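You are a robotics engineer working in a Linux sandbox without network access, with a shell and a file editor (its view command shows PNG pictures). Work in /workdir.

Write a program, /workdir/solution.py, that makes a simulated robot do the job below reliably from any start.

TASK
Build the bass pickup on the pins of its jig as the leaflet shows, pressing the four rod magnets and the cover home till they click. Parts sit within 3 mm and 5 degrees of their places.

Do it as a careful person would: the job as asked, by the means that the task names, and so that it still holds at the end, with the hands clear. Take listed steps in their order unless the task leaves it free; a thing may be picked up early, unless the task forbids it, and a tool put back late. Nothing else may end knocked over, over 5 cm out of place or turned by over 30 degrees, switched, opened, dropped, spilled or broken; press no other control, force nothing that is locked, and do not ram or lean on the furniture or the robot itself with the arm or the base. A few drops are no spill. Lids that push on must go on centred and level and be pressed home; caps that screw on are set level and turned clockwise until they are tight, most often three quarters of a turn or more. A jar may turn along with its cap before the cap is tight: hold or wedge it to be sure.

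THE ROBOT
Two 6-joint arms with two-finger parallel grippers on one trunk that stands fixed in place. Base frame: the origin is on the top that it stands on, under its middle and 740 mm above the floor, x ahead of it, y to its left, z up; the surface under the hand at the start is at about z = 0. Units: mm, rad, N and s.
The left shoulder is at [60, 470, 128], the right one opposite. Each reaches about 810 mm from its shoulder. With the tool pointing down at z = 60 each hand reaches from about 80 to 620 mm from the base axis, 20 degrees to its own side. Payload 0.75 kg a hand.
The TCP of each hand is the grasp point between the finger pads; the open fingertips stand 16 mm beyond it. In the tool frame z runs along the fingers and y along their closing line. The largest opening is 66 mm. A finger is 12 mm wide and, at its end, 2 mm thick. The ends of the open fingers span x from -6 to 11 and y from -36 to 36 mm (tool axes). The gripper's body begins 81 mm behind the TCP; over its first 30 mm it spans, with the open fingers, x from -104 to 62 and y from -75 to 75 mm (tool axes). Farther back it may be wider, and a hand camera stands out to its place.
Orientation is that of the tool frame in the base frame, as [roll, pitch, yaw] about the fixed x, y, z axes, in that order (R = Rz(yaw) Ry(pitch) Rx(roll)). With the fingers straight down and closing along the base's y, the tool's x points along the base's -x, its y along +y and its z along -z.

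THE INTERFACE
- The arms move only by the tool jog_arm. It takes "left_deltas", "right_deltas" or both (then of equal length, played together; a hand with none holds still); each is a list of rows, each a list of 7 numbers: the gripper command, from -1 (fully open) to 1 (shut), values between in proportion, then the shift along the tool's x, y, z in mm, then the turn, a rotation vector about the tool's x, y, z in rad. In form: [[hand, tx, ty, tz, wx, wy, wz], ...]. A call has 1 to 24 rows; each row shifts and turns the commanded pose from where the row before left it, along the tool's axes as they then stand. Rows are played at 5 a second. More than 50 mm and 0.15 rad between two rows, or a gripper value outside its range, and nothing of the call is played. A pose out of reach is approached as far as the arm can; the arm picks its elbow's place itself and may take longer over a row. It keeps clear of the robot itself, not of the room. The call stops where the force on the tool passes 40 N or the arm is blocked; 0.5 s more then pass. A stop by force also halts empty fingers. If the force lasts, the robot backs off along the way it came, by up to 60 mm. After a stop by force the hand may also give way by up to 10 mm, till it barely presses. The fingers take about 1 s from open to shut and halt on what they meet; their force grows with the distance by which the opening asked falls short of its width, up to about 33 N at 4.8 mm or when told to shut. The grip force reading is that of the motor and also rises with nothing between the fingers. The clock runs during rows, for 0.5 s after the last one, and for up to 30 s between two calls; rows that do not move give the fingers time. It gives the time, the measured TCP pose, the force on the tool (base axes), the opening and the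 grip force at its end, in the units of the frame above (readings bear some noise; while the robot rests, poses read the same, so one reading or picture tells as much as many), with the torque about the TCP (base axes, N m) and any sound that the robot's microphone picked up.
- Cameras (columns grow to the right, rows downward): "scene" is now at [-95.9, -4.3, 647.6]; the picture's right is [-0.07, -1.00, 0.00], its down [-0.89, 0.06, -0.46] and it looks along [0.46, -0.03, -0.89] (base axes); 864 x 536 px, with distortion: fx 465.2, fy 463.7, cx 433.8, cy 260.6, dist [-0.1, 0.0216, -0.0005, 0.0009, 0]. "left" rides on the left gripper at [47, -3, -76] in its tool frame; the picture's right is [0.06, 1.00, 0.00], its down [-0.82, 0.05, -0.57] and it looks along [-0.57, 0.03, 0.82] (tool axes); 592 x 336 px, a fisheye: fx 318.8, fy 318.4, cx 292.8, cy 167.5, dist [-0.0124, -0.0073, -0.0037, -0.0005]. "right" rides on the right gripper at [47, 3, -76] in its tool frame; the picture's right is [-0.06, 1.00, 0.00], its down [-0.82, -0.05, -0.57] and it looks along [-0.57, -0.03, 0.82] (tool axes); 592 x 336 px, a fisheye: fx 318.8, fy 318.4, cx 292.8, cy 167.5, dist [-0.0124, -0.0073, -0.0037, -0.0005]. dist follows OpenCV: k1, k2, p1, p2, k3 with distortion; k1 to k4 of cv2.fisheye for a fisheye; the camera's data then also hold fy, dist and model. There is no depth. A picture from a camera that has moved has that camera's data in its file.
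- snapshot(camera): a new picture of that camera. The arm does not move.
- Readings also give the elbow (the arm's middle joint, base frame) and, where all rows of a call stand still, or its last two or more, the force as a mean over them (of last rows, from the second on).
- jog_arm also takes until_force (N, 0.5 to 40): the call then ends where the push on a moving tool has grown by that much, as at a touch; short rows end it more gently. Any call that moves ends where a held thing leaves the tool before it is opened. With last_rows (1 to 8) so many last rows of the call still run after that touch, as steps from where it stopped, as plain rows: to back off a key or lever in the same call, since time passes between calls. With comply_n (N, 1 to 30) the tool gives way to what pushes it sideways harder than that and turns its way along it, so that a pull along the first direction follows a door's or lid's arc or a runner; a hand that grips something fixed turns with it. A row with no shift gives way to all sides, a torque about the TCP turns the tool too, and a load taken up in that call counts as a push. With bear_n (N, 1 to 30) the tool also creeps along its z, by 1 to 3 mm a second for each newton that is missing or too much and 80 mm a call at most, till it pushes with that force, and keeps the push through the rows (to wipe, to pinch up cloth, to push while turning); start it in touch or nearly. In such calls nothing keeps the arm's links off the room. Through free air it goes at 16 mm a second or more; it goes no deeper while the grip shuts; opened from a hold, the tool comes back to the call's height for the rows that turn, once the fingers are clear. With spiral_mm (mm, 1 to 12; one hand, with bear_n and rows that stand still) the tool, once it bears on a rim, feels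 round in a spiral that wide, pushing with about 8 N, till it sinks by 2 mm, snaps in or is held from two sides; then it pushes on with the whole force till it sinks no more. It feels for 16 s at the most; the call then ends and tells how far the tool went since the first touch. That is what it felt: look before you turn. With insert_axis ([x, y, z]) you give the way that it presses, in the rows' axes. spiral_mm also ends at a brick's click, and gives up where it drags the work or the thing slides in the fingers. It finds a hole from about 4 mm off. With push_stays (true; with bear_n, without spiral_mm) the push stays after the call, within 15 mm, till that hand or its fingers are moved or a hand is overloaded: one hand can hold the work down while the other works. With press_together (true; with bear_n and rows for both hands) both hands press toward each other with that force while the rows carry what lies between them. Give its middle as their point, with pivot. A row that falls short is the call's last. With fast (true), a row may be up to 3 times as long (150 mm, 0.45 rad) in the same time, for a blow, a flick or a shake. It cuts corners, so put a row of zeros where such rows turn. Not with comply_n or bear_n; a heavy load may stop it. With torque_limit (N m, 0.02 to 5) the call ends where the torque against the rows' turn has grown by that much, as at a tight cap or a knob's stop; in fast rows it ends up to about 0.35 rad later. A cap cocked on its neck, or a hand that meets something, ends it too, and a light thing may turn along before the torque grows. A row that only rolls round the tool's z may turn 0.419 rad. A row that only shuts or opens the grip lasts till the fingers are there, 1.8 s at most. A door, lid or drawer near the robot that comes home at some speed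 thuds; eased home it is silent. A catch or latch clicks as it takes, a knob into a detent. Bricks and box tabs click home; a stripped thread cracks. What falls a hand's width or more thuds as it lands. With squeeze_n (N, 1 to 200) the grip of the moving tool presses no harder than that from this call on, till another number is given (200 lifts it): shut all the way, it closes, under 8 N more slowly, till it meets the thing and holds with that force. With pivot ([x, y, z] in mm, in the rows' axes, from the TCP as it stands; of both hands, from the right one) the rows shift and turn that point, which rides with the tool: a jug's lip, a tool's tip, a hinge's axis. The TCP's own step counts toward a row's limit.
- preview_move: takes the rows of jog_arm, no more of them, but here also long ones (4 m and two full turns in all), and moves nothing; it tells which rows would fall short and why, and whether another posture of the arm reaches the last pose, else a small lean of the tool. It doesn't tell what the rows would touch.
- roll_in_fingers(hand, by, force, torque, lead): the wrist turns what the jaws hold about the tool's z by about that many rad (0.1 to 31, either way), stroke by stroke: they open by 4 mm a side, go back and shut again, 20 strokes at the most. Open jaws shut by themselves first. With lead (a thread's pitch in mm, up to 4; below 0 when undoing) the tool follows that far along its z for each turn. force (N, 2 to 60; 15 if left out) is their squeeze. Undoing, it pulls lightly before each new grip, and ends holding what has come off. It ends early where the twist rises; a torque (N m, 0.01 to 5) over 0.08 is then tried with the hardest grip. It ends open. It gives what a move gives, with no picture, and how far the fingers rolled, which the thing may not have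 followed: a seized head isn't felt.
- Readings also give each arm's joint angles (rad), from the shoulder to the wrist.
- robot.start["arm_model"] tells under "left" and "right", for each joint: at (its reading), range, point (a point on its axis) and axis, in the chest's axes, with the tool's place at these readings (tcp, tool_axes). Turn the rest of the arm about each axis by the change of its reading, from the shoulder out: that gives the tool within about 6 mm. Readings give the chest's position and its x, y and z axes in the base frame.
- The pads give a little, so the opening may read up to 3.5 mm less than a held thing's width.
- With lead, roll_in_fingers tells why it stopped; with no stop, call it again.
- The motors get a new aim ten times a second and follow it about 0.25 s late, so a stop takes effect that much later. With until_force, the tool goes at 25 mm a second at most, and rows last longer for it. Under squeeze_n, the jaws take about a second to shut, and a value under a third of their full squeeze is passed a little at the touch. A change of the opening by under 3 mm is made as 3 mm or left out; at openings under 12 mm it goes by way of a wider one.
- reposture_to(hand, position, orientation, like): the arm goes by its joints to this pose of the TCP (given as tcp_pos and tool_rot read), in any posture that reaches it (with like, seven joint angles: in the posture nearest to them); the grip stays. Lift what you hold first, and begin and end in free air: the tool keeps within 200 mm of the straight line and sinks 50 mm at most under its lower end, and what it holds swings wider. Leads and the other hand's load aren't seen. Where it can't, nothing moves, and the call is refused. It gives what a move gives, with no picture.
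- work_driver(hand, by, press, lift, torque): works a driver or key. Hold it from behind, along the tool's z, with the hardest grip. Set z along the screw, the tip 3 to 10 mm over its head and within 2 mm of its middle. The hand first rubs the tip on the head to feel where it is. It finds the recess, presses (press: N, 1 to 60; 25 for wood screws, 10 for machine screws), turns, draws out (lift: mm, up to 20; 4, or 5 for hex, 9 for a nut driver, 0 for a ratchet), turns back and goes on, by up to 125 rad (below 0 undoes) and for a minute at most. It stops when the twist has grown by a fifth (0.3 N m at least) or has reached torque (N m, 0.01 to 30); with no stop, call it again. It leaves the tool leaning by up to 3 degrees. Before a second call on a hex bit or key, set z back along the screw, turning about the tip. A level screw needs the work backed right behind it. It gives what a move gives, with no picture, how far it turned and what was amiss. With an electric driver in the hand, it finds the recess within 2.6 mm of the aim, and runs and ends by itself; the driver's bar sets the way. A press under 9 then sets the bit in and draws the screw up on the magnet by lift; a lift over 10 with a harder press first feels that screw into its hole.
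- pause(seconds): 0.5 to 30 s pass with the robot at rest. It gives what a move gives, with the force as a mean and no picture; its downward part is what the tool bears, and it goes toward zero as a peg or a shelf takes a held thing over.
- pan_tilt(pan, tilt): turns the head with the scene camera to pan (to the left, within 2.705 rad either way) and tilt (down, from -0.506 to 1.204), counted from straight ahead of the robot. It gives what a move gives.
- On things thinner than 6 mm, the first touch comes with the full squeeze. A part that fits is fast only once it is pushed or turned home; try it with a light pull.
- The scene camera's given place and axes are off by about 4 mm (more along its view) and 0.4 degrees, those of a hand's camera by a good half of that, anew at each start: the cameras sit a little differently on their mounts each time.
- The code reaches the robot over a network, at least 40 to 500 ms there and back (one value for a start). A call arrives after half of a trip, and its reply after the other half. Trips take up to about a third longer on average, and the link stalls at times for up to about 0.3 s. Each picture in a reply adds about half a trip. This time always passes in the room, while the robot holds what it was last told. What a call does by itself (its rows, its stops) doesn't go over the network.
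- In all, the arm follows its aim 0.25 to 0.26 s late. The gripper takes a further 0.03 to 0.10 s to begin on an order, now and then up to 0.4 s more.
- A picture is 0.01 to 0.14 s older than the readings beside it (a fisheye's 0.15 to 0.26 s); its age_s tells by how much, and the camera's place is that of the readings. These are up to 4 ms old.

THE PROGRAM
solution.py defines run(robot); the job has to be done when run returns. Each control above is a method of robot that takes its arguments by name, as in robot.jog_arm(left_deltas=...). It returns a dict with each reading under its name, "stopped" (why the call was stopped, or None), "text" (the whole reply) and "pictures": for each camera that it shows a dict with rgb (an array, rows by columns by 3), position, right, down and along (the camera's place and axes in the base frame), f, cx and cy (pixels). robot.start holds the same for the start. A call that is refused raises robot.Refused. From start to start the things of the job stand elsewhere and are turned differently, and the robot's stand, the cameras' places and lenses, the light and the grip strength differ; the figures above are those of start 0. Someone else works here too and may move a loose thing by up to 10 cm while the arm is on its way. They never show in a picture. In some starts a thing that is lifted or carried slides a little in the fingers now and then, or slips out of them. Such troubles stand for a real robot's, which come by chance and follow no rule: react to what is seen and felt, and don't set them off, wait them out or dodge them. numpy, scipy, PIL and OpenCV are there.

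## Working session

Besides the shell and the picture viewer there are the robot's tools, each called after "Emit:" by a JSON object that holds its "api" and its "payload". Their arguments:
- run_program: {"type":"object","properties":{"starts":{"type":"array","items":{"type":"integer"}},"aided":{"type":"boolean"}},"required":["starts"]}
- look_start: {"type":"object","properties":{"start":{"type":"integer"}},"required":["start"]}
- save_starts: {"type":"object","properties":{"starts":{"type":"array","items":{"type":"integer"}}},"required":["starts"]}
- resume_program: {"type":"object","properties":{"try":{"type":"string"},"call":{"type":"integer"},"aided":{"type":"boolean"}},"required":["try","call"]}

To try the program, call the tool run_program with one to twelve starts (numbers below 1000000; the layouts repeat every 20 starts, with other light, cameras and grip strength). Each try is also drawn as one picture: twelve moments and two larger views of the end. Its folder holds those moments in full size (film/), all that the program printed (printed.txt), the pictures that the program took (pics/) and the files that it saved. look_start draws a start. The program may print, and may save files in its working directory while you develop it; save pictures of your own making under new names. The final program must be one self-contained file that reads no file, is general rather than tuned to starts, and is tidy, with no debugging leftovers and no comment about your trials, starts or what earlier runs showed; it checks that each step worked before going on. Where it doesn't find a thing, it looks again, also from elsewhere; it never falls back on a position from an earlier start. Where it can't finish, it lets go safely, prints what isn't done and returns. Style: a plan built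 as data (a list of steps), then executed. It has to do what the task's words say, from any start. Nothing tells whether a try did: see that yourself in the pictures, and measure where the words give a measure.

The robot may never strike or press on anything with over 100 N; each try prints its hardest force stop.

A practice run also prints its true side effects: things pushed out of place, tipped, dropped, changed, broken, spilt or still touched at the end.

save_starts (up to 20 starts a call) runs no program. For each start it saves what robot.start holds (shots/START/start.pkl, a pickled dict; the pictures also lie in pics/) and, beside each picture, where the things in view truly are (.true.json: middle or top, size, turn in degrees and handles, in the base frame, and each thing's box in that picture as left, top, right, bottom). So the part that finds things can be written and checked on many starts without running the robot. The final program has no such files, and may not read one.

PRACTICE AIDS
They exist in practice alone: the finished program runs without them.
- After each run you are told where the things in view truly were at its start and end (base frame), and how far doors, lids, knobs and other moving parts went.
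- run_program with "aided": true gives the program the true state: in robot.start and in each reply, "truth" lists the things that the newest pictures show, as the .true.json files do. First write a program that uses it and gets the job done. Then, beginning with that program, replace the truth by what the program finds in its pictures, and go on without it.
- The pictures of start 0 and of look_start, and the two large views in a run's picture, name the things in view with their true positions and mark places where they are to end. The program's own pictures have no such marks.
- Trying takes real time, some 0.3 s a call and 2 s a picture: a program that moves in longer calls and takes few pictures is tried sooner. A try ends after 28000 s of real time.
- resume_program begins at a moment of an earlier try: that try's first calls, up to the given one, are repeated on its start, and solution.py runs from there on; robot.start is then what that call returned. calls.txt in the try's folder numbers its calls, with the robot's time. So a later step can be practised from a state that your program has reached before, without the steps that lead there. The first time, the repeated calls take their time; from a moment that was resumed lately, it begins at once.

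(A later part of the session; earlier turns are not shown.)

```bash
cd /workdir/dev; cat p7_bench.py p6_survey.py p5_chart.py p4_parts.py devtail.py
```

```text
# ---------------------------------------------------------------- the bench and the room on it

FINGERTIP = 16.0
TIP_CORNERS = (-1.6, 8.3)
WIDEST = 66.0


def finger_section(back, opening, side):
    """The corners of a finger so many mm behind its tip, in the tool's axes."""
    return np.array([[x, side * (opening / 2 + y), FINGERTIP - back]
                     for x in (TIP_CORNERS[0] - 0.35 * back, TIP_CORNERS[1] + 0.19 * back)
                     for y in (0, 2 + 0.46 * back)])


def finger_solids(opening):
    """What the fingers hide from the hand's camera, in the tool's axes."""
    blades = [np.vstack([finger_section(back, opening, side) for back in (0, 60)]) for side in (-1, 1)]
    roots = [[(x, side * (opening / 2 + y), z) for x in (-25, 22) for y in (6, 45) for z in (-16, -60)]
             for side in (-1, 1)]
    return [hull(points) for points in blades + roots]


@lru_cache(maxsize=None)
def hand_balls(opening):
    """Balls that cover the hand, as rows of place and radius in the tool's axes."""
    rows = []
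    for back in (0, 3, 6, 10, 15, 21, 28, 37, 48, 62, 78):
        for side in (-1, 1):
            corners = finger_section(back, opening, side)
            points = np.r_[corners, (corners[:2] + corners[2:]) / 2]
            rows += [(*point, 1.5 + 0.1 * back) for point in points]
    rows += [(x, y, z, 10) for x in (-45, -10, 25, 55) for y in np.linspace(-75, 75, 7) for z in (-81, -111)]
    rows += [(x, y, z, 10) for y in (-22, 0, 22)
             for x, z in ((45, -72), (62, -78), (66, -100), (-65, -86), (-85, -90), (-104, -94), (-115, -118))]
    rows += [(0, 0, z, 55) for z in (-140, -170, -200)] + [(-70, 0, -135, 45)]
    return np.array(rows)


class Obstacles:
    """Convex solids, gathered to tell the room that balls have among them."""

    def __init__(self, solids):
        self.planes = np.float32(np.vstack(solids))
        self.starts = np.cumsum([0] + [len(planes) for planes in solids[:-1]])

    def gaps(self, points):
        heights = self.planes[:, :3] @ np.float32(points).T + self.planes[:, 3:]
        return np.maximum.reduceat(heights, self.starts).min(axis=0)

    def room(self, balls):
        return float((self.gaps(balls[:, :3]) - balls[:, 3]).min())


class Thing:
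    """A thing with its pose, the covariance of that, and the height of the floor beside it."""

    def __init__(self, kind, pose, spread=None, floor=0.0):
        self.kind, self.shape, self.pose, self.floor = kind, kind.shape, pose, floor
        self.spread = spread_of([7, 7, 1.5], [1, 1, 10 if kind is MAGNET else 3]) if spread is None else spread

    @property
    def place(self):
        return self.pose[:3, 3]

    def gap(self, point):
        return float(Obstacles(self.solids()).gaps([point])[0])

    def solids(self):
        return moved_solids([LEAFLET_ROOM] if self.kind is LEAFLET else self.shape.solids, self.pose)


class Bench:
    """What lies about, what is built on the jig so far, and what has been heard."""

    SILL_OVERHANG = 40.0

    def __init__(self, survey):
        self.survey = survey
        self.things = []
        self.built = []
        self.snaps = self.pops = 0
        self.far_edge = 900.0
        fixed = Shape().solid(circle(56), 0, 700).solid(circle(125), 0, 45)
        for chain in survey.chains.values():
            fixed.solid(circle(250, *chain.shoulder[:2]), 0, 25).solid(circle(170, *chain.shoulder[:2]), 0, 170)
        self.robot_solids = fixed.solids

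    def all(self, kind):
        return [thing for thing in self.things if thing.kind is kind]

    def work(self):
        """The jig with what is built on it, as one thing."""
        work = Thing(JIG, self.survey.jig, spread_of(1.2, 0.25))
        work.shape = Shape().add(JIG.shape, np.eye(4))
        for thing in self.built:
            work.shape.add(thing.shape, thing.pose)
        return work

    def loose_solids(self, without=None):
        return [planes for thing in self.things if thing is not without for planes in thing.solids()]

    def solids(self, without=None):
        return self.loose_solids(without) + self.work().solids()

    def obstacles(self, without=None):
        mat, wall = np.array([[[0, 0, 1, 4.0]], [[-1, 0, 0, self.far_edge - self.SILL_OVERHANG]]])
        return Obstacles(self.solids(without) + self.robot_solids + [mat, wall])


# ---------------------------------------------------------------- where the hands truly are

HANDS = ("left", "right")
CAMERA_PLACES = {"left": (47, -3, -76), "right": (47, 3, -76)}
JITTER = spread_of(0.3, 0.12)


def tool_reading(reply, hand):
    roll, pitch, yaw = reply[hand + "_tool_rot"]
    return frame(reply[hand + "_tcp_pos"], about_z(yaw) @ about_y(pitch) @ about_x(roll))


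def in_axes(rotation):
    """Takes nudges from the outer axes to the given ones."""
    return np.kron(np.eye(2), rotation.T)


class Survey:
    """The errors of both arms' joints and camera mounts and the jig's place, fitted to all sightings of the jig."""

    ARM_SPREAD = np.r_[np.array([1, 1, 1.2, 2, 2, 2]) * DEG, 2.2, 2.2, 4.0, np.full(3, 0.3 * DEG)]
    JIG_SPREAD = np.r_[6, 6, 0.3, 0.05 * DEG, 0.05 * DEG, 1.5 * DEG]

    def __init__(self, start):
        self.chains, self.mounts = {}, {}
        for hand in HANDS:
            self.chains[hand] = Chain(start["arm_model"][hand], np.array(start["chest position"]))
            mount = inverse(tool_reading(start, hand)) @ View(start["pictures"][hand]).pose
            self.mounts[hand] = frame(CAMERA_PLACES[hand], mount[:3, :3])
        self.stiffness = np.diag(np.r_[self.ARM_SPREAD, self.ARM_SPREAD, self.JIG_SPREAD] ** -2.0)
        self.spread = np.linalg.inv(self.stiffness)
        self.errors = np.zeros(30)
        self.sightings = []
        self.first_jig = flat(300, 0, 0, np.pi / 2)

    @property
    def jig(self):
        return nudged(self.first_jig, self.errors[24:])

    def joint_errors(self, hand):
        return self.errors[12 * HANDS.index(hand):][:6]

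    def mount(self, hand):
        error = self.errors[12 * HANDS.index(hand) + 6:][:6]
        return self.mounts[hand] @ nudged(np.eye(4), error)

    def camera(self, hand, q):
        return self.chains[hand].pose(q + self.joint_errors(hand)) @ self.mount(hand)

    def expect(self, hand, q, pose=None):
        """The pose of a thing, or else of the jig, in the camera's axes, and how it changes with the errors."""
        camera = self.camera(hand, q)
        rates = np.zeros((6, 30))
        if pose is None:
            pose, rates[:, 24:] = self.jig, np.eye(6)
        lever = np.eye(6)
        lever[:3, 3:] = -cross_matrix(pose[:3, 3] - camera[:3, 3])
        first = 12 * HANDS.index(hand)
        rates[:, first:first + 6] = -self.chains[hand].jacobian(q + self.joint_errors(hand), pose[:3, 3])
        rates[:, first + 6:first + 12] = -lever @ in_axes(camera[:3, :3]).T
        return inverse(camera) @ pose, in_axes(camera[:3, :3]) @ rates

    def doubt(self, rates):
        return rates @ self.spread @ rates.T + JITTER

    def add(self, hand, q, fit, prior, spread):
        """Takes in a sighting of the jig that was fitted with the given prior."""
        pull = np.linalg.solve(spread, offset(fit.pose, prior))
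        soften = np.linalg.inv(np.eye(6) + fit.information @ JITTER)
        self.sightings.append((hand, q, fit.pose, soften @ fit.information, soften @ pull))
        for _ in range(3):
            information, drive = self.stiffness.copy(), -self.stiffness @ self.errors
            for hand, q, pose, weight, pull in self.sightings:
                expected, rates = self.expect(hand, q)
                information += rates.T @ weight @ rates
                drive += rates.T @ (weight @ offset(pose, expected) + pull)
            self.spread = np.linalg.inv(information)
            self.errors = self.errors + self.spread @ drive


class Chart:
    """A picture laid out on the bench as seen from above, in which things are sought by paint and outline."""

    STEP = 2.0
    TONES = np.array([[1 / 3, 1, -0.5], [1 / 3, 0, 1], [1 / 3, -1, -0.5]])

    def __init__(self, view, bounds):
        self.view, self.camera = view, view.pose
        self.grid = np.stack(np.meshgrid(*[np.arange(*span, self.STEP) for span in bounds], indexing="ij"), axis=-1)
        colours, seen = self.colours(0.0)
        blue = seen & (colours[..., 2] > 1.15 * colours[..., 0]) & (colours[..., 2] > colours[..., 1])
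        self.mat = np.median(colours[blue] if blue.sum() > 500 else colours.reshape(-1, 3), axis=0)

    def colours(self, height):
        points = apply(inverse(self.camera), np.dstack([self.grid, np.full(self.grid.shape[:2], height)]))
        pixels = self.view.project(points)
        return self.view.colours(pixels, self.view.rgb) + 4, self.view.inside(pixels, 0) & (points[..., 2] > 0)

    def far_edge(self):
        """The x at which the mat ends."""
        colours, seen = self.colours(0.0)
        mat = seen & (np.abs(np.log(colours / self.mat) @ self.TONES[:, 1]) < 0.18)
        return self.grid[np.nonzero(mat.mean(axis=1) > 0.15)[0].max(initial=0), 0, 0]

    def likeness(self, paints, height):
        colours, seen = self.colours(height)
        tones = np.log(colours / self.mat) @ self.TONES
        misfit = np.min([(((tones - paint[:3]) / paint[3:]) ** 2).sum(axis=2) for paint in paints], axis=0)
        return np.float32(seen / (1 + misfit ** 2 / 9))

    def stencil(self, kind, yaw):
        """Weights that sum to one on the thing's face and to minus one round about it."""
        half = int(np.hypot(kind.length, kind.width) / 2 / self.STEP) + 7
        fine = np.zeros((3 * (2 * half + 1),) * 2, np.uint8)
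        for (points, _), value in [(kind.outline, 255)] + [(hole, 0) for hole in kind.holes]:
            corners = (points @ about_z(yaw)[:2, :2].T / self.STEP + half) * 3 + 1
            cv2.fillConvexPoly(fine, cv2.convexHull(np.int32(corners[:, ::-1] * 16)), value, cv2.LINE_8, 4)
        face = cv2.resize(fine, None, fx=1 / 3, fy=1 / 3, interpolation=cv2.INTER_AREA) / 255
        around = (ndimage.distance_transform_edt(face < 0.5) < 4.5) & (face < 0.1)
        return np.float32(face / face.sum() - around / around.sum())

    def candidates(self, kind, base, count):
        """The best scores and poses for a thing that lies on something of the given height."""
        likeness = self.likeness(kind.paints, base + kind.height)
        scores = np.array([cv2.filter2D(likeness, -1, self.stencil(kind, yaw), borderType=cv2.BORDER_REPLICATE)
                           for yaw in kind.yaws])
        best = scores.max(axis=0)
        peaks = np.argwhere((best == ndimage.maximum_filter(best, 9)) & (best > 0.1))
        peaks = sorted(map(tuple, peaks), key=lambda at: -best[at])[:count]
        return [(float(best[at]), flat(*self.grid[at], base, kind.yaws[scores[:, at[0], at[1]].argmax()]) @ kind.lying)
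                for at in peaks]

    def find(self, kind, base=0.0, count=4):
        """The candidates with their edges fitted, as merit and pose, the best first."""
        spread = spread_of([4, 4, 0.3], [0.1, 0.1, 4], self.camera[:3, :3].T)
        found = []
        for score, pose in self.candidates(kind, base, count):
            prior = inverse(self.camera) @ pose
            if kind is MAGNET:
                found.append((score, pose))
            else:
                fit = self.view.locate(kind.shape, prior, spread, tries=1)
                found.append((np.sqrt(score) * fit.match, self.camera @ fit.pose))
        return sorted(found, key=lambda entry: -entry[0])


# ---------------------------------------------------------------- the things on the bench

PITCH = 19.0
HOLES = [(k - 1.5) * PITCH for k in range(4)]
PINS = [-50.0, 50.0]
SCREWS = list(product((-74, 74), (-29, 29)))
BAR_TOP, PIN_TOP, RIB_TOP = 30.0, 38.0, 16.0
MAGNET_WIDTH, MAGNET_LENGTH, BEVEL = 9.5, 19.0, 0.82


class Kind:
    """A flat-topped thing, its origin under its middle and x along its length.

    A paint is a brightness, warmth and greenness against the mat's, then a tolerance for each."""

    def __init__(self, name, size, paints, rounded=True, holes=(), bite=0.0):
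        self.name, self.paints, self.holes, self.bite = name, np.array(paints), holes, bite
        self.length, self.width, self.height = size
        self.outline = (oval if rounded else oblong)(self.length, self.width)
        self.yaws = np.arange(0, 180, 7.5) * DEG
        self.lying = np.eye(4)
        self.shape = Shape().block(self.outline, 0, self.height)
        for hole in holes:
            self.shape.rim(hole, self.height, hole=True, wall=2)


def row_of_holes(diameter):
    return [circle(diameter, x) for x in HOLES]


LONG_PLATE = Kind("long plate", (112, 32, 2), [(-0.2, 0.45, 0, 0.25, 0.18, 0.1)], bite=-4.0,
                  holes=row_of_holes(9.5) + [circle(4.3, x) for x in PINS])
SHORT_PLATE = Kind("short plate", (83, 26, 2), [(0, 1.3, -0.32, 0.3, 0.35, 0.14)], bite=-2.5,
                   holes=row_of_holes(9.9))
COIL = Kind("coil", (82, 24.8, 11), [(0.3, 1.6, 0, 0.5, 0.4, 0.14), (1.0, 0.95, 0.08, 0.3, 0.3, 0.1)], bite=3.0,
            holes=[oval(69, 11.8)])
COVER = Kind("cover", (88.7, 31.8, 15), [(0.9, 0.66, 0.06, 0.25, 0.16, 0.1)], bite=4.0, holes=row_of_holes(10.2))

MAGNET = Kind("magnet", (MAGNET_LENGTH, MAGNET_WIDTH, 6), [(0.75, 0.4, 0, 0.4, 0.17, 0.08)])
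MAGNET.outline = oblong(MAGNET_LENGTH, MAGNET_WIDTH - 1.5)
MAGNET.lying = frame((0, 0, MAGNET_WIDTH / 2), about_y(np.pi / 2))
MAGNET.shape = Shape().rod(MAGNET_WIDTH, 0, 0, 1 - MAGNET_LENGTH / 2, MAGNET_LENGTH / 2 - 1)
MAGNET.shape.solid(circle(MAGNET_WIDTH), -MAGNET_LENGTH / 2, MAGNET_LENGTH / 2)
for end in (-1, 1):
    MAGNET.shape.rim(circle(MAGNET_WIDTH - 2 * BEVEL), end * MAGNET_LENGTH / 2, end, slopes=(0, 45))
    MAGNET.shape.rim(circle(MAGNET_WIDTH), end * (MAGNET_LENGTH / 2 - BEVEL), end, slopes=(45, 90))

WOOD = [(0.45, 0.95, 0.06, 0.25, 0.2, 0.1)]
BOARD = Kind("parts board", (150, 150, 8), WOOD, rounded=False)
RACK = Kind("magnet rack", (150, 50, 8), WOOD, rounded=False)
RACK.shape.block(oblong(140, 26), RACK.height, 13, 0)

LEAFLET = Kind("leaflet", (430, 60, 0), [(0.7, 0.53, 0.01, 0.3, 0.15, 0.08)], rounded=False)
LEAFLET.yaws = np.arange(-135, -44, 3) * DEG
LEAFLET.shape = Shape().add(Shape().rim(oblong(420, 306, 6), 0), frame((0, 46.5, 132.5), about_x(60 * DEG)))
LEAFLET_ROOM = hull([(x, y, z) for x in (-220, 220) for y, z in ((-42, 0), (120, 280), (175, 280), (175, 0))])

JIG = Kind("jig", (169.6, 79.6, 11.9), [(0.3, 0.38, 0, 0.7, 0.12, 0.07)], rounded=False)
JIG.shape.block(oblong(115.4, 19.8), JIG.height, BAR_TOP, 0)
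for pin in PINS:
    JIG.shape.rod(3.8, pin, 0, BAR_TOP + 0.5, PIN_TOP - 2).solid(circle(3.8, pin), BAR_TOP, PIN_TOP)
for screw in SCREWS:
    JIG.shape.rim(circle(8.6, *screw), JIG.height + 0.3, weight=0.5)

PARTS = (LONG_PLATE, SHORT_PLATE, COIL, COVER, MAGNET)

import pickle, time as _time, os
np.set_printoptions(precision=1, suppress=True, linewidth=200)
LOG = []
import builtins, traceback
OUT = open('out.txt', 'w', buffering=1)
REC = [None]
def print(*a, **k): builtins.print(*a, file=OUT, **k)
TAG = ['']
class Recorder:
    def __init__(s, robot): s._r = robot; s.start = robot.start; s.Refused = robot.Refused; s.n = 0; s.truth = None; s.keys = set(robot.start) | {'stopped', 'taken', 'stops so far', 'hardest press of base, trunk or arm so far', 'left_mean force', 'right_mean force'} | {h + " joints allow a turn about the tool's z of" for h in HANDS}
    def __getattr__(s, name):
        def call(**kw):
            r = getattr(s._r, name)(**kw); s.n += 1
            if r.get('truth'): s.truth = r['truth']
            LOG.append(dict(n=s.n, name=name, tag=TAG[0], kw=kw, r={k: v for k, v in r.items() if k != 'pictures'}, pics=r.get('pictures')))
            heard = {k[-(12 if 'touch' in k else 45):]: v for k, v in r.items() if k not in s.keys and not k.startswith('stopped in')} if name != 'preview_move' else None
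            if heard or r.get('stopped'): print('    #%d' % s.n, str(r.get('stopped') or '').split('hand): ')[-1][:40 if 'sank' not in str(r.get('stopped')) else 7], heard)
            return r
        return call
_locate = View.locate
_count = [0]
MATCH = [0]
def locate(s, shape, prior, spread, blockers=(), *a, **k):
    fit = _locate(s, shape, prior, spread, blockers, *a, **k); MATCH[0] = fit.match
    if s.fisheye:
        if not hasattr(s, 'im'):
            s.n = REC[0].n; s.k = 0; s.file = 'o%04d_%s.jpg' % (s.n, TAG[0].replace(' ', '_'))
            s.im = cv2.resize(s.rgb[:, 96:496, ::-1].astype(np.uint8), None, fx=2, fy=2, interpolation=cv2.INTER_CUBIC)
        c = [(0, 255, 0), (255, 0, 255), (0, 255, 255), (255, 255, 0)][s.k % 4]
        for p in s.contour(shape, fit.pose, blockers)[1]:
            cv2.circle(s.im, tuple(int(x) for x in ((p - [96, 0] + 0.5) * 2 - 0.5) * 16), 12, c, -1, cv2.LINE_AA, 4)
        cv2.putText(s.im, '%d m%.2f s%.0f' % (s.n, fit.match, fit.support), (4, 18 + 20 * s.k), 0, 0.6, c, 2, cv2.LINE_AA); s.k += 1
        os.makedirs('o', exist_ok=True); cv2.imwrite('o/' + s.file, s.im, [1, 92])
    return fit
View.locate = locate
def dg(step): return step * [1, 1, 1, 1 / DEG, 1 / DEG, 1 / DEG]
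def trace(cls, name, after, before=None, tag=None):
    f = getattr(cls, name)
    def g(*a, **k):
        if tag: TAG[0] = tag
        n0 = REC[0].n; b = before(*a, **k) if before else None
        r = f(*a, **k)
        t = after(r, b, REC[0].n - n0, *a, **k) if after else None
        if t: print(t)
        return r
    setattr(cls, name, g)
CAL = []
trace(Eyes, 'sight_jig', lambda r, b, n, *a: CAL.append('%.2f' % MATCH[0]))
trace(Builder, 'calibrate', lambda r, b, n, s, arm: 'cal %s %s %s' % (arm.hand, ' '.join(CAL), s.survey.errors[12 * HANDS.index(arm.hand):][:12] * np.r_[np.ones(6) / DEG, 1, 1, 1, np.ones(3) / DEG]), lambda *a: CAL.clear(), 'cal')
trace(Builder, 'choose', lambda r, b, n, s, step: '#%d %s %s %s h%.0f l%.0f r%.1f a%.0f g%d e%d cost %.1f at %s' % (REC[0].n, 'STAGE' if isinstance(r[0].goal, Thing) else 'SEAT', step.kind.name, r[0].grasp.arm.hand, r[0].grasp.heading / DEG % 360, r[0].grasp.lean / DEG, *r[0].grasp[3:], r[0].cost, r[0].thing.place.round()), None, 'plan')
trace(Builder, 'fetch', lambda r, b, n, *a: None, None, 'pick')
trace(Builder, 'seat', None, None, 'seat')
trace(Builder, 'check', None, None, 'check')
trace(Builder, 'lay_down', None, None, 'lay')
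trace(Eyes, 'sight', lambda r, b, n, s, arm, t, *a: '  s #%d %s m%.2f %s' % (REC[0].n, t.kind.name[:6], MATCH[0], dg(offset(t.pose, b))[[0, 1, 2, 5]]) if t.kind is not JIG or not r else None, lambda s, arm, t, *a: t.pose)
LM = [0]
trace(Eyes, 'sight_load', lambda r, b, n, s, arm, v: LM.__setitem__(0, 'm%.2f slid %s' % (MATCH[0], dg(offset(arm.load.pose, b))[[0, 1, 2, 4]])) or (None if norm(offset(arm.load.pose, b)[:3]) < 1.5 else '  l #%d %s' % (REC[0].n, LM[0])), lambda s, arm, v: arm.load.pose)
def rel(arm, tool): 
    h = upright_hold(arm.load.kind, arm.load.pose) if arm.load else np.eye(4)
    return dg(offset(inverse(tool @ h) @ arm.pose @ h, np.eye(4)))
trace(Builder, 'aim', lambda r, b, n, s, arm, work, goal: '  a #%d %s %s jig m%.2f %s' % (REC[0].n, rel(arm, r), LM[0], MATCH[0], offset(work.pose, s.survey.jig)[:3]))
trace(Arm, 'touch', lambda r, b, n, arm, goal, **k: '  t %s %d %s F%s' % (r, n, rel(arm, goal), arm.force))
trace(Arm, 'steer', lambda r, b, n, arm, goal, *a: '  t %s %d %s' % (r, n, rel(arm, goal)))
trace(Eyes, 'sight_seated', lambda r, b, n, *a: '  c %s' % (r is not None))
trace(Arm, 'push', lambda r, b, n, arm, f: '  p %d F%s' % (f, arm.force))
trace(Arm, 'take', lambda r, b, n, arm, load, span: '  g %.1f %s' % (arm.opening, load.place))
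_run = run
def run(robot):
    robot = REC[0] = Recorder(robot)
    try: _run(robot)
    except Exception as e: print(traceback.format_exc()); builtins.print('EXC', repr(e))
    finally: pickle.dump(dict(start=robot.start, log=LOG), open('log.pkl', 'wb'))
```

```bash
cd /workdir/dev; cat p1_geom.py p2_shapes.py p3_view.py
```

```text
from collections import namedtuple
from functools import lru_cache
from itertools import islice, product

import cv2
import numpy as np
from scipy import ndimage
from scipy.spatial import ConvexHull

UP = np.array([0.0, 0.0, 1.0])
DEG = np.pi / 180


# ---------------------------------------------------------------- geometry

def turn(vector):
    return cv2.Rodrigues(np.asarray(vector, float).reshape(3, 1))[0]


def turn_vector(rotation):
    skew = np.array([rotation[2, 1] - rotation[1, 2], rotation[0, 2] - rotation[2, 0],
                     rotation[1, 0] - rotation[0, 1]]) / 2
    if np.trace(rotation) > 2.99:
        return skew * (1 + skew @ skew / 6)
    return cv2.Rodrigues(np.ascontiguousarray(rotation))[0].ravel()


def about_x(angle):
    c, s = np.cos(angle), np.sin(angle)
    return np.array([[1, 0, 0], [0, c, -s], [0, s, c]])


def about_y(angle):
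    c, s = np.cos(angle), np.sin(angle)
    return np.array([[c, 0, s], [0, 1, 0], [-s, 0, c]])


def about_z(angle):
    c, s = np.cos(angle), np.sin(angle)
    return np.array([[c, -s, 0], [s, c, 0], [0, 0, 1]])


def frame(position=(0, 0, 0), rotation=np.eye(3)):
    pose = np.eye(4)
    pose[:3, :3] = rotation
    pose[:3, 3] = position
    return pose


def inverse(pose):
    return frame(-pose[:3, :3].T @ pose[:3, 3], pose[:3, :3].T)


def apply(pose, points):
    return np.asarray(points, float) @ pose[:3, :3].T + pose[:3, 3]


def shifted(pose, shift):
    return frame(pose[:3, 3] + shift, pose[:3, :3])


def nudged(pose, step):
    """The pose moved by step[:3] and turned about its own origin by step[3:], in the outer axes."""
    return frame(pose[:3, 3] + step[:3], turn(step[3:]) @ pose[:3, :3])


def offset(pose, reference):
    """The step that nudges the reference to the pose."""
    return np.r_[pose[:3, 3] - reference[:3, 3], turn_vector(pose[:3, :3] @ reference[:3, :3].T)]


def flat(x, y, z, yaw):
    return frame((x, y, z), about_z(yaw))


def yaw_of(pose):
    return np.arctan2(pose[1, 0], pose[0, 0])


def tilt_of(pose):
    return np.arccos(np.clip(pose[2, 2], -1, 1))


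def wrap(angle, period=2 * np.pi):
    return (angle + period / 2) % period - period / 2


def norm(vector):
    return float(np.linalg.norm(vector))


def unit(vectors):
    return vectors / np.maximum(np.linalg.norm(vectors, axis=-1, keepdims=True), 1e-9)


def cross_matrix(v):
    return np.array([[0, -v[2], v[1]], [v[2], 0, -v[0]], [-v[1], v[0], 0]])


def tool_axes(heading, lean=0.0):
    """Fingers down, the camera looking toward the heading; a positive lean raises the camera's side."""
    return about_z(heading) @ about_y(np.pi + lean)


class Chain:
    """The kinematics of one arm: waist, shoulder, elbow and a wrist of three meeting axes."""

    JOINTS = [0, 1, 3, 4, 5, 6]

    def __init__(self, model, chest):
        at = np.array(model["at"])[self.JOINTS]
        points = np.array(model["point"])[self.JOINTS] + chest
        self.limits = np.array(model["range"])[self.JOINTS]
        self.side = np.sign(model["axis"][0][2])
        self.shoulder = points[1]
        self.upper = norm(points[2] - points[1])
        self.fore = norm(points[4] - points[2])
        self.hand = norm(np.array(model["tcp"]) + chest - points[4])
        azimuth = self.side * at[0]
        outward = np.array([np.cos(azimuth), np.sin(azimuth), 0])
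        self.crank = np.arctan2((points[2] - points[1]) @ outward, points[2, 2] - points[1, 2]) - at[1]

    def links(self, q):
        """The tool's pose, and each joint's axis and a point on it."""
        waist = about_z(self.side * q[0])
        fore = waist @ about_y(q[1] + q[2])
        rolled = fore @ about_z(self.side * q[3])
        tool = rolled @ about_y(q[4]) @ about_z(self.side * q[5])
        bend = q[1] + self.crank
        elbow = self.shoulder + waist @ [self.upper * np.sin(bend), 0, self.upper * np.cos(bend)]
        wrist = elbow + self.fore * fore[:, 2]
        axes = np.array([self.side * UP, waist[:, 1], waist[:, 1], self.side * fore[:, 2], rolled[:, 1],
                         self.side * tool[:, 2]])
        points = np.array([self.shoulder, self.shoulder, elbow, wrist, wrist, wrist])
        return frame(wrist + self.hand * tool[:, 2], tool), axes, points

    def pose(self, q):
        return self.links(q)[0]

    def jacobian(self, q, point):
        _, axes, points = self.links(q)
        return np.hstack([np.cross(axes, point - points), axes]).T

    def joints(self, pose, near=None):
        """The elbow-up angles for a pose, limits aside; None beyond the arm's length."""
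        reach = pose[:3, 3] - self.hand * pose[:3, 2] - self.shoulder
        azimuth = np.arctan2(reach[1], reach[0])
        cosine = (reach @ reach - self.upper ** 2 - self.fore ** 2) / (2 * self.upper * self.fore)
        if abs(cosine) >= 1:
            return None
        bend = np.arccos(cosine)
        upper = (np.arctan2(np.hypot(*reach[:2]), reach[2])
                 - np.arctan2(self.fore * np.sin(bend), self.upper + self.fore * cosine))
        wrist = (about_z(azimuth) @ about_y(upper + bend)).T @ pose[:3, :3]
        q = np.array([self.side * azimuth, upper - self.crank, bend + self.crank,
                      self.side * np.arctan2(wrist[1, 2], wrist[0, 2]),
                      np.arctan2(np.hypot(wrist[0, 2], wrist[1, 2]), wrist[2, 2]),
                      self.side * np.arctan2(wrist[2, 1], -wrist[2, 0])])
        if near is not None:
            q[5] = near[5] + wrap(q[5] - near[5])
        return q

    def slack(self, q):
        """How far the angles are from their ends, the trunk, a stretched elbow and a straight wrist."""
        if q is None:
            return -1.0
        return min((q - self.limits[:, 0]).min(), (self.limits[:, 1] - q).min(), 3 * (1.33 - q[0]),
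                   q[2] - self.crank - 0.2, q[4] - 0.25, 2.0 - abs(q[3]))


# ---------------------------------------------------------------- shapes

def oval(length, width, spacing=2.0, x=0.0, y=0.0):
    """Points and outward normals round an oval with half-circle ends."""
    radius, half = width / 2, (length - width) / 2
    count = max(6, int(np.pi * radius / spacing))
    angles = (np.arange(count) + 0.5) / count * np.pi - np.pi / 2
    normals = np.c_[np.cos(angles), np.sin(angles)]
    points = normals * radius + [half, 0]
    count = int(2 * half / spacing)
    if count:
        along = half - (np.arange(count) + 0.5) / count * 2 * half
        points = np.r_[points, np.c_[along, np.full(count, radius)]]
        normals = np.r_[normals, np.tile([0.0, 1.0], (count, 1))]
    return np.r_[points, -points] + [x, y], np.r_[normals, -normals]


def circle(diameter, x=0.0, y=0.0):
    return oval(diameter, diameter, 1.5, x, y)


def oblong(length, width, spacing=2.5):
    rows = []
    for size, other, normal in ((length, width, (0.0, 1.0)), (width, length, (1.0, 0.0))):
        count = int(size / spacing)
        along = ((np.arange(count) + 0.5) / count - 0.5) * size
        rows.append(np.c_[np.outer(along, normal[::-1]) + np.multiply(normal, other / 2),
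                          np.tile(normal, (count, 1))])
    rows = np.vstack(rows)
    return np.r_[rows[:, :2], -rows[:, :2]], np.r_[rows[:, 2:], -rows[:, 2:]]


class Shape:
    """A thing as the cameras see it: edges between faces, upright rods, and convex solids that hide."""

    def __init__(self):
        self.edges = np.zeros((0, 14))
        self.rods = []
        self.solids = []

    def rim(self, outline, z, facing=1, hole=False, weight=1.0, wall=0.0, slopes=(0, 90)):
        """The edge between a face that looks up or down and a wall of the given height, each with its slope."""
        points, normals = outline
        count = len(points)
        sides = np.c_[-normals if hole else normals, np.zeros(count)]
        faces = [facing * UP * np.cos(slope * DEG) + sides * np.sin(slope * DEG) for slope in slopes]
        rows = np.c_[points, np.full(count, z), np.cross(UP, sides), faces[0], faces[1],
                     np.full(count, weight), np.full(count, wall)]
        self.edges = np.r_[self.edges, rows]
        return self

    def solid(self, outline, bottom, top):
        points, normals = outline
        angles = np.arange(0, 360, 90 if len(np.unique(normals, axis=0)) == 4 else 15) * DEG
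        normals = np.c_[np.cos(angles), np.sin(angles)]
        planes = np.c_[normals, np.zeros(len(angles)), -(points @ normals.T).max(axis=0)]
        self.solids.append(np.r_[planes, [[0, 0, 1, -top], [0, 0, -1, bottom]]])
        return self

    def block(self, outline, bottom, top, foot_weight=0.3):
        self.rim(outline, top, wall=top - bottom).solid(outline, bottom, top)
        return self.rim(outline, bottom, -1, weight=foot_weight) if foot_weight else self

    def rod(self, diameter, x, y, bottom, top, weight=1.0):
        self.rods.append((np.array([x, y, bottom]), np.array([x, y, top]), diameter / 2, weight))
        return self

    def add(self, other, pose):
        rotation = pose[:3, :3]
        edges = other.edges.copy()
        edges[:, :12] = (edges[:, :12].reshape(-1, 4, 3) @ rotation.T).reshape(-1, 12)
        edges[:, :3] += pose[:3, 3]
        self.edges = np.r_[self.edges, edges]
        self.rods += [(apply(pose, a), apply(pose, b), radius, weight) for a, b, radius, weight in other.rods]
        self.solids += moved_solids(other.solids, pose)
        return self

    def outline(self, eye, others=()):
        """The edge points seen from the eye, their tangents and their weights."""
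        edges = self.edges
        sight = unit(eye - edges[:, :3])
        face, side = (sight * edges[:, 6:9]).sum(axis=1), (sight * edges[:, 9:12]).sum(axis=1)
        thin_wall = (side > 0) & (face > 0) & (np.abs(side * edges[:, 13] - 1.2) < 0.9)
        rows = [np.c_[edges[:, :6], edges[:, 12] * np.where(thin_wall, 0.3, 1)][(face > 0.05) | (side > 0.08)]]
        for bottom, top, radius, weight in self.rods:
            axis = unit(top - bottom)
            aside = unit(np.cross(axis, eye - bottom)) * radius
            count = max(2, int(norm(np.cross(top - bottom, unit(eye - bottom))) / 1.2))
            middle = bottom + np.outer((np.arange(count) + 0.5) / count, top - bottom)
            rows.append(np.c_[np.r_[middle + aside, middle - aside], np.tile(np.r_[axis, weight], (2 * count, 1))])
        rows = np.vstack(rows)
        rows = rows[~hidden(rows[:, :3], eye, self.solids, -0.6) & ~hidden(rows[:, :3], eye, others, 0.8)]
        return rows[:, :3], rows[:, 3:6], rows[:, 6]


def moved_solids(solids, pose):
    back = inverse(pose)
    return [planes @ back for planes in solids]


def hull(points):
    return np.unique(np.round(ConvexHull(points).equations, 6), axis=0)


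def hidden(points, eye, solids, growth):
    """Which points lie behind any of the convex solids, each grown by so many mm."""
    result = np.zeros(len(points), bool)
    for planes in solids:
        start = points @ planes[:, :3].T + planes[:, 3] - growth
        rate = (eye - points) @ planes[:, :3].T
        rate[np.abs(rate) < 1e-9] = 1e-9
        crossing = -start / rate
        enter = np.where(rate < 0, crossing, 0).max(axis=1, initial=0)
        leave = np.where(rate > 0, crossing, 1).min(axis=1, initial=1)
        result |= enter < leave
    return result


# ---------------------------------------------------------------- pictures

class View:
    """One picture with its camera; poses of things are given in the camera's axes."""

    def __init__(self, picture):
        self.rgb = np.asarray(picture["rgb"], np.float32)
        self.smooth = cv2.GaussianBlur(self.rgb, (0, 0), 0.7)
        left, _, right = np.linalg.svd(np.array([picture["right"], picture["down"], picture["along"]]).T)
        self.pose = frame(picture["position"], left @ right)
        self.focal = np.array([picture["f"], picture.get("fy", picture["f"])])
        self.centre = np.array([picture["cx"], picture["cy"]])
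        self.dist = np.r_[picture.get("dist", []), np.zeros(5)][:5]
        self.fisheye = picture.get("model") == "fisheye"

    def project(self, points):
        k = self.dist
        if self.fisheye:
            radius = np.maximum(np.hypot(points[..., 0], points[..., 1]), 1e-9)
            angle = np.arctan2(radius, points[..., 2])
            square = np.minimum(angle ** 2, 1.7)
            bent = angle * (1 + square * (k[0] + square * (k[1] + square * (k[2] + square * k[3]))))
            return points[..., :2] * (bent / radius)[..., None] * self.focal + self.centre
        depth = np.maximum(points[..., 2], 1e-3)
        x, y = points[..., 0] / depth, points[..., 1] / depth
        square = np.minimum(x * x + y * y, 2.5)
        radial = 1 + square * (k[0] + square * (k[1] + square * k[4]))
        bent = np.stack([x * radial + 2 * k[2] * x * y + k[3] * (square + 2 * x * x),
                         y * radial + k[2] * (square + 2 * y * y) + 2 * k[3] * x * y], axis=-1)
        return bent * self.focal + self.centre

    def inside(self, pixels, border=3):
        height, width = self.rgb.shape[:2]
        return ((pixels > border) & (pixels < [width - 1 - border, height - 1 - border])).all(axis=-1)

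    def colours(self, pixels, image=None):
        return cv2.remap(self.smooth if image is None else image, pixels.astype(np.float32), None,
                         cv2.INTER_LINEAR, borderMode=cv2.BORDER_REPLICATE)

    def contour(self, shape, pose, blockers=(), border=3):
        """A shape's visible edge points: in its own axes, as pixels, their pixel normals, their weights."""
        back = inverse(pose)
        points, tangents, weights = shape.outline(back[:3, 3], moved_solids(blockers, back))
        pixels = self.project(apply(pose, points))
        along = self.project(apply(pose, points + 0.1 * tangents)) - pixels
        keep = self.inside(pixels, border)
        spacing = np.minimum(np.linalg.norm(along, axis=1) * 10, 1)
        return points[keep], pixels[keep], (unit(along)[:, ::-1] * [1, -1])[keep], (weights * spacing)[keep]

    def edge_offsets(self, pixels, normals, reach):
        """How far along each normal the likeliest edge lies, and its strength."""
        steps = np.arange(-reach - 1.5, reach + 1.6, 0.5)
        line = pixels[:, None] + normals[:, None] * steps[:, None]
        aside = (normals[:, ::-1] * [0.8, -0.8])[:, None]
        profile = (self.colours(line + aside) + self.colours(line - aside)) / 2
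        slope = np.linalg.norm(profile[:, 2:] - profile[:, :-2], axis=2)
        before, here, after = slope[:, :-2], slope[:, 1:-1], slope[:, 2:]
        steps = steps[2:-2]
        peaks = np.where((here >= before) & (here > after), here, 0)
        best = (np.sqrt(peaks) * np.exp(-0.5 * (steps / reach) ** 2)).argmax(axis=1)
        at = np.arange(len(pixels)), best
        bend = np.minimum(before[at] - 2 * here[at] + after[at], -1e-6)
        return steps[best] + 0.25 * np.clip((before[at] - after[at]) / bend, -1, 1), peaks[at]

    def pixel_rates(self, pose, points, normals):
        """Pixels moved along the normals for each unit of a nudge of the pose."""
        seen = apply(pose, points)
        pixels = self.project(seen)
        rates = np.stack([((self.project(seen + 0.01 * axis) - pixels) * normals).sum(axis=1) * 100
                          for axis in np.eye(3)], axis=1)
        return np.c_[rates, np.cross(seen - pose[:3, 3], rates)]

    def refine(self, shape, pose, prior, spread, blockers=(), reaches=(6, 4, 3, 2, 2, 1.5, 1.5)):
        """Fits a shape's edges to the picture's, given a prior pose and its covariance."""
        stiffness = np.linalg.inv(spread)
        fit = Fit(pose, np.zeros((6, 6)), 0.0, 0.0)
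        for reach in reaches:
            points, pixels, normals, weights = self.contour(shape, pose, blockers)
            if len(points) < 6:
                return Fit(pose, np.zeros((6, 6)), 0.0, 0.0)
            offsets, strength = self.edge_offsets(pixels, normals, reach)
            rates = self.pixel_rates(pose, points, normals)
            trust = weights * np.clip((strength - 2) / 10, 0, 1)
            drift, step = offset(pose, prior), np.zeros(6)
            for scale in (reach / 2, reach / 3, max(reach / 4, 0.45)):
                heed = EDGE_WEIGHT * trust / (1 + ((offsets - rates @ step) / scale) ** 2) ** 2
                information = rates.T @ (rates * heed[:, None])
                step = np.linalg.solve(information + stiffness, rates.T @ (heed * offsets) - stiffness @ drift)
            pose = nudged(pose, step)
            support = float((trust * np.exp(-0.5 * ((offsets - rates @ step) / 0.8) ** 2)).sum())
            fit = Fit(pose, information, support / weights.sum(), support)
        return fit

    def likely_shifts(self, shape, pose, spread, blockers, count):
        """The nudges within the prior that slide the shape's outline onto the most edges."""
        points, pixels, normals, weights = self.contour(shape, pose, blockers, border=-20)
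        if len(points) < 6:
            return []
        middle = points.mean(axis=0, keepdims=True)
        rates = np.vstack([self.pixel_rates(pose, middle, axis[None]) for axis in np.eye(2)])
        scatter = rates @ spread @ rates.T + np.eye(2)
        spans = np.minimum(3 * np.sqrt(np.diag(scatter)), 70)
        grid = np.stack(np.meshgrid(*[np.arange(-span, span + 1, 1.5) for span in spans]), axis=-1)
        gradients = [cv2.GaussianBlur(cv2.Sobel(self.rgb, cv2.CV_32F, dx, 1 - dx) / 8, (0, 0), 1.3) for dx in (1, 0)]
        score = np.zeros(grid.shape[:2])
        for i in range(0, len(points), 1 + len(points) // 120):
            across, down = (self.colours(pixels[i] + grid, image) for image in gradients)
            normal = np.linalg.norm(across * normals[i, 0] + down * normals[i, 1], axis=2)
            tangent = np.linalg.norm(across * normals[i, 1] - down * normals[i, 0], axis=2)
            score += weights[i] * np.tanh(np.maximum(normal - tangent, 0) / 8) * self.inside(pixels[i] + grid, 0)
        score *= np.exp(-0.03 * ((grid @ np.linalg.inv(scatter)) * grid).sum(axis=2))
        peaks = np.argwhere((score == ndimage.maximum_filter(score, 5)) & (score > 0))
        peaks = sorted(peaks, key=lambda at: -score[tuple(at)])[:count]
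        return [spread @ rates.T @ np.linalg.solve(scatter, grid[tuple(at)]) for at in peaks]

    def locate(self, shape, prior, spread, blockers=(), tries=3, rounds=1):
        """The best fit of a shape that is expected near the prior pose."""
        stiffness = np.linalg.inv(spread)

        def merit(fit):
            drift = offset(fit.pose, prior)
            return np.sqrt(fit.support * fit.match) * np.exp(-0.008 * drift @ stiffness @ drift)
        best, start = self.refine(shape, prior, prior, spread, blockers), prior
        for _ in range(rounds):
            starts = [nudged(start, step) for step in self.likely_shifts(shape, start, spread, blockers, tries)]
            best = max([best] + [self.refine(shape, pose, prior, spread, blockers) for pose in starts], key=merit)
            wider = self.refine(shape, best.pose, prior, spread, blockers, (12, 8, 5, 3, 2, 1.5, 1.5))
            best = max(best, wider, key=merit)
            start = best.pose
        return best


EDGE_WEIGHT = 0.5


class Fit:
    """A fitted pose, what the picture tells of it, and the share and number of its edges that were found."""

    def __init__(self, pose, information, match, support):
        self.pose, self.information, self.match, self.support = pose, information, match, support


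def spread_of(shift, angle, rotation=np.eye(3)):
    """The covariance of a pose from its errors along and about the given axes (mm, degrees)."""
    axes = np.kron(np.eye(2), rotation)
    return axes @ np.diag(np.r_[np.ones(3) * shift, np.ones(3) * angle * DEG] ** 2) @ axes.T
```

```bash
cd /workdir/dev; cat lib.py t31.py tr.sh ins.py ed.py mk.sh; ls /workdir/runs | tail -30
```

```text
import sys,glob,pickle,time,re,os
for f in sorted(glob.glob('/workdir/dev/p[0-9]*_*.py'),key=lambda f:int(re.findall(r'p(\d+)_',f)[0])): exec(compile(open(f).read(),f,'exec'))
np.set_printoptions(precision=2, suppress=True, linewidth=200)
def dg(step): return step * [1, 1, 1, 1 / DEG, 1 / DEG, 1 / DEG]
def load(run): return pickle.load(open(sorted(glob.glob('/workdir/runs/'+run))[-1]+'/log.pkl','rb'))
def snaps(D):
    last=D['start']
    for e in D['log']:
        if e['name']=='snapshot': yield e,e['kw']['camera'],last
        elif 'left_tcp_pos' in e['r']: last=e['r']
import sys, pickle, numpy as np, glob
np.set_printoptions(precision=1, suppress=True, linewidth=200)
d = pickle.load(open(glob.glob('/workdir/runs/%s/log.pkl' % sys.argv[1])[0], 'rb'))
a, b = int(sys.argv[2]), int(sys.argv[3])
for e in d['log']:
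    if a <= e['n'] <= b and e['name'] == 'jog_arm':
        h = 'left' if 'left_deltas' in e['kw'] else 'right'
        r = e['r']; rows = np.array(e['kw'][h + '_deltas'])
        print(e['n'], 't%.1f' % r['time'], len(rows), rows[:, 1:4].sum(0), np.array(r[h + '_tcp_pos']), np.array(r[h + '_tool_rot']) * 57.3, np.array(r[h + '_ft_force']), r[h + '_opening'], {k: v for k, v in e['kw'].items() if 'deltas' not in k and k != 'insert_axis'}, r.get('heard', ''), (r['stopped'] or '')[-100:])
#!/bin/bash
# troubles and odd events of a batch
for d in /workdir/runs/$1_start*; do echo "== ${d##*start}"; grep -v '^ \|^cal\|^done\|^#[0-9]* S' $d/out.txt | sed 's/ pressed into the long plate//g; s/ onto the magnets//; s/ round the magnets//' | cut -c1-150 | uniq -c | sed 's/^ *1 //; s/^ *//'; grep "pop\|leant\|thud\|blocked\|c False\|^  l \|left the\|force" $d/out.txt | grep '^ ' | sed 's/  */ /g' | cut -c1-130 | head -${2:-8}; done
import sys, glob, re
# ins.py run kind : the lines of each seating from the last aim before the touch on
for d in sorted(glob.glob('/workdir/runs/%s*' % sys.argv[1])):
    try: L = open(d + '/out.txt').read().split('\n')
    except: continue
    on = False; out = []
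    for l in L:
        if re.match(r'#\d+ (SEAT|STAGE)', l):
            if out: print(d[-3:], ' | '.join(out))
            out = []; on = 'SEAT ' + sys.argv[2] in l; g = False; lean = re.findall(r' (\w)\w+ h\d+ (l-?\d+)', l)[0]
            continue
        if not on: continue
        if l.startswith('  g '): g = True; out.append(''.join(lean)); continue
        if not g: continue
        l = re.sub(r'\s+', ' ', l).replace('[ ', '[').strip()
        if l.startswith('t '): out.append(l.split(' F[')[0].replace('True', 'T').replace('False', 'F'))
        elif l.startswith('#'): out.append(re.sub(r"[{}']|first touch|heard|:", '', l).replace('  ', ' '))
        elif l.startswith('p '): out.append(l[:4])
        elif l.startswith('c ') and 'False' in l: out.append(l)
        elif l and l[:2] not in ('a ', 's ', 'l ', 'c ') and not l.startswith('done'): out.append(l[-40:])
    if out: print(d[-3:], ' | '.join(out)[:int(sys.argv[3]) if len(sys.argv) > 3 else 400])
import sys
def rep(f, *pairs):
    s = open(f).read()
    for a, b in zip(pairs[::2], pairs[1::2]):
        assert s.count(a) == 1, (f, s.count(a), a)
        s = s.replace(a, b)
    open(f, 'w').write(s)
def between(f, a, b, new):
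    s = open(f).read(); assert s.count(a) == 1, (f, s.count(a), a)
    i = s.index(a); j = s.index(b, i + len(a)) if b else len(s)
    open(f, 'w').write(s[:i] + new + s[j:])
#!/bin/bash
cd /workdir/dev; cat $(ls p[0-9]*_*.py | sort -V | grep -v "${SKIP:-NONE}") "$@" devtail.py > ../solution.py; python3 -m py_compile ../solution.py
026_start118
027_start102
027_start110
027_start118
028_start102
028_start106
028_start110
028_start118
029_start110
030_start100
030_start101
030_start102
030_start103
030_start104
030_start105
030_start106
030_start107
031_start101
032_start108
032_start109
032_start110
032_start111
032_start112
032_start113
032_start114
032_start115
032_start116
032_start117
032_start119
032_start121
```

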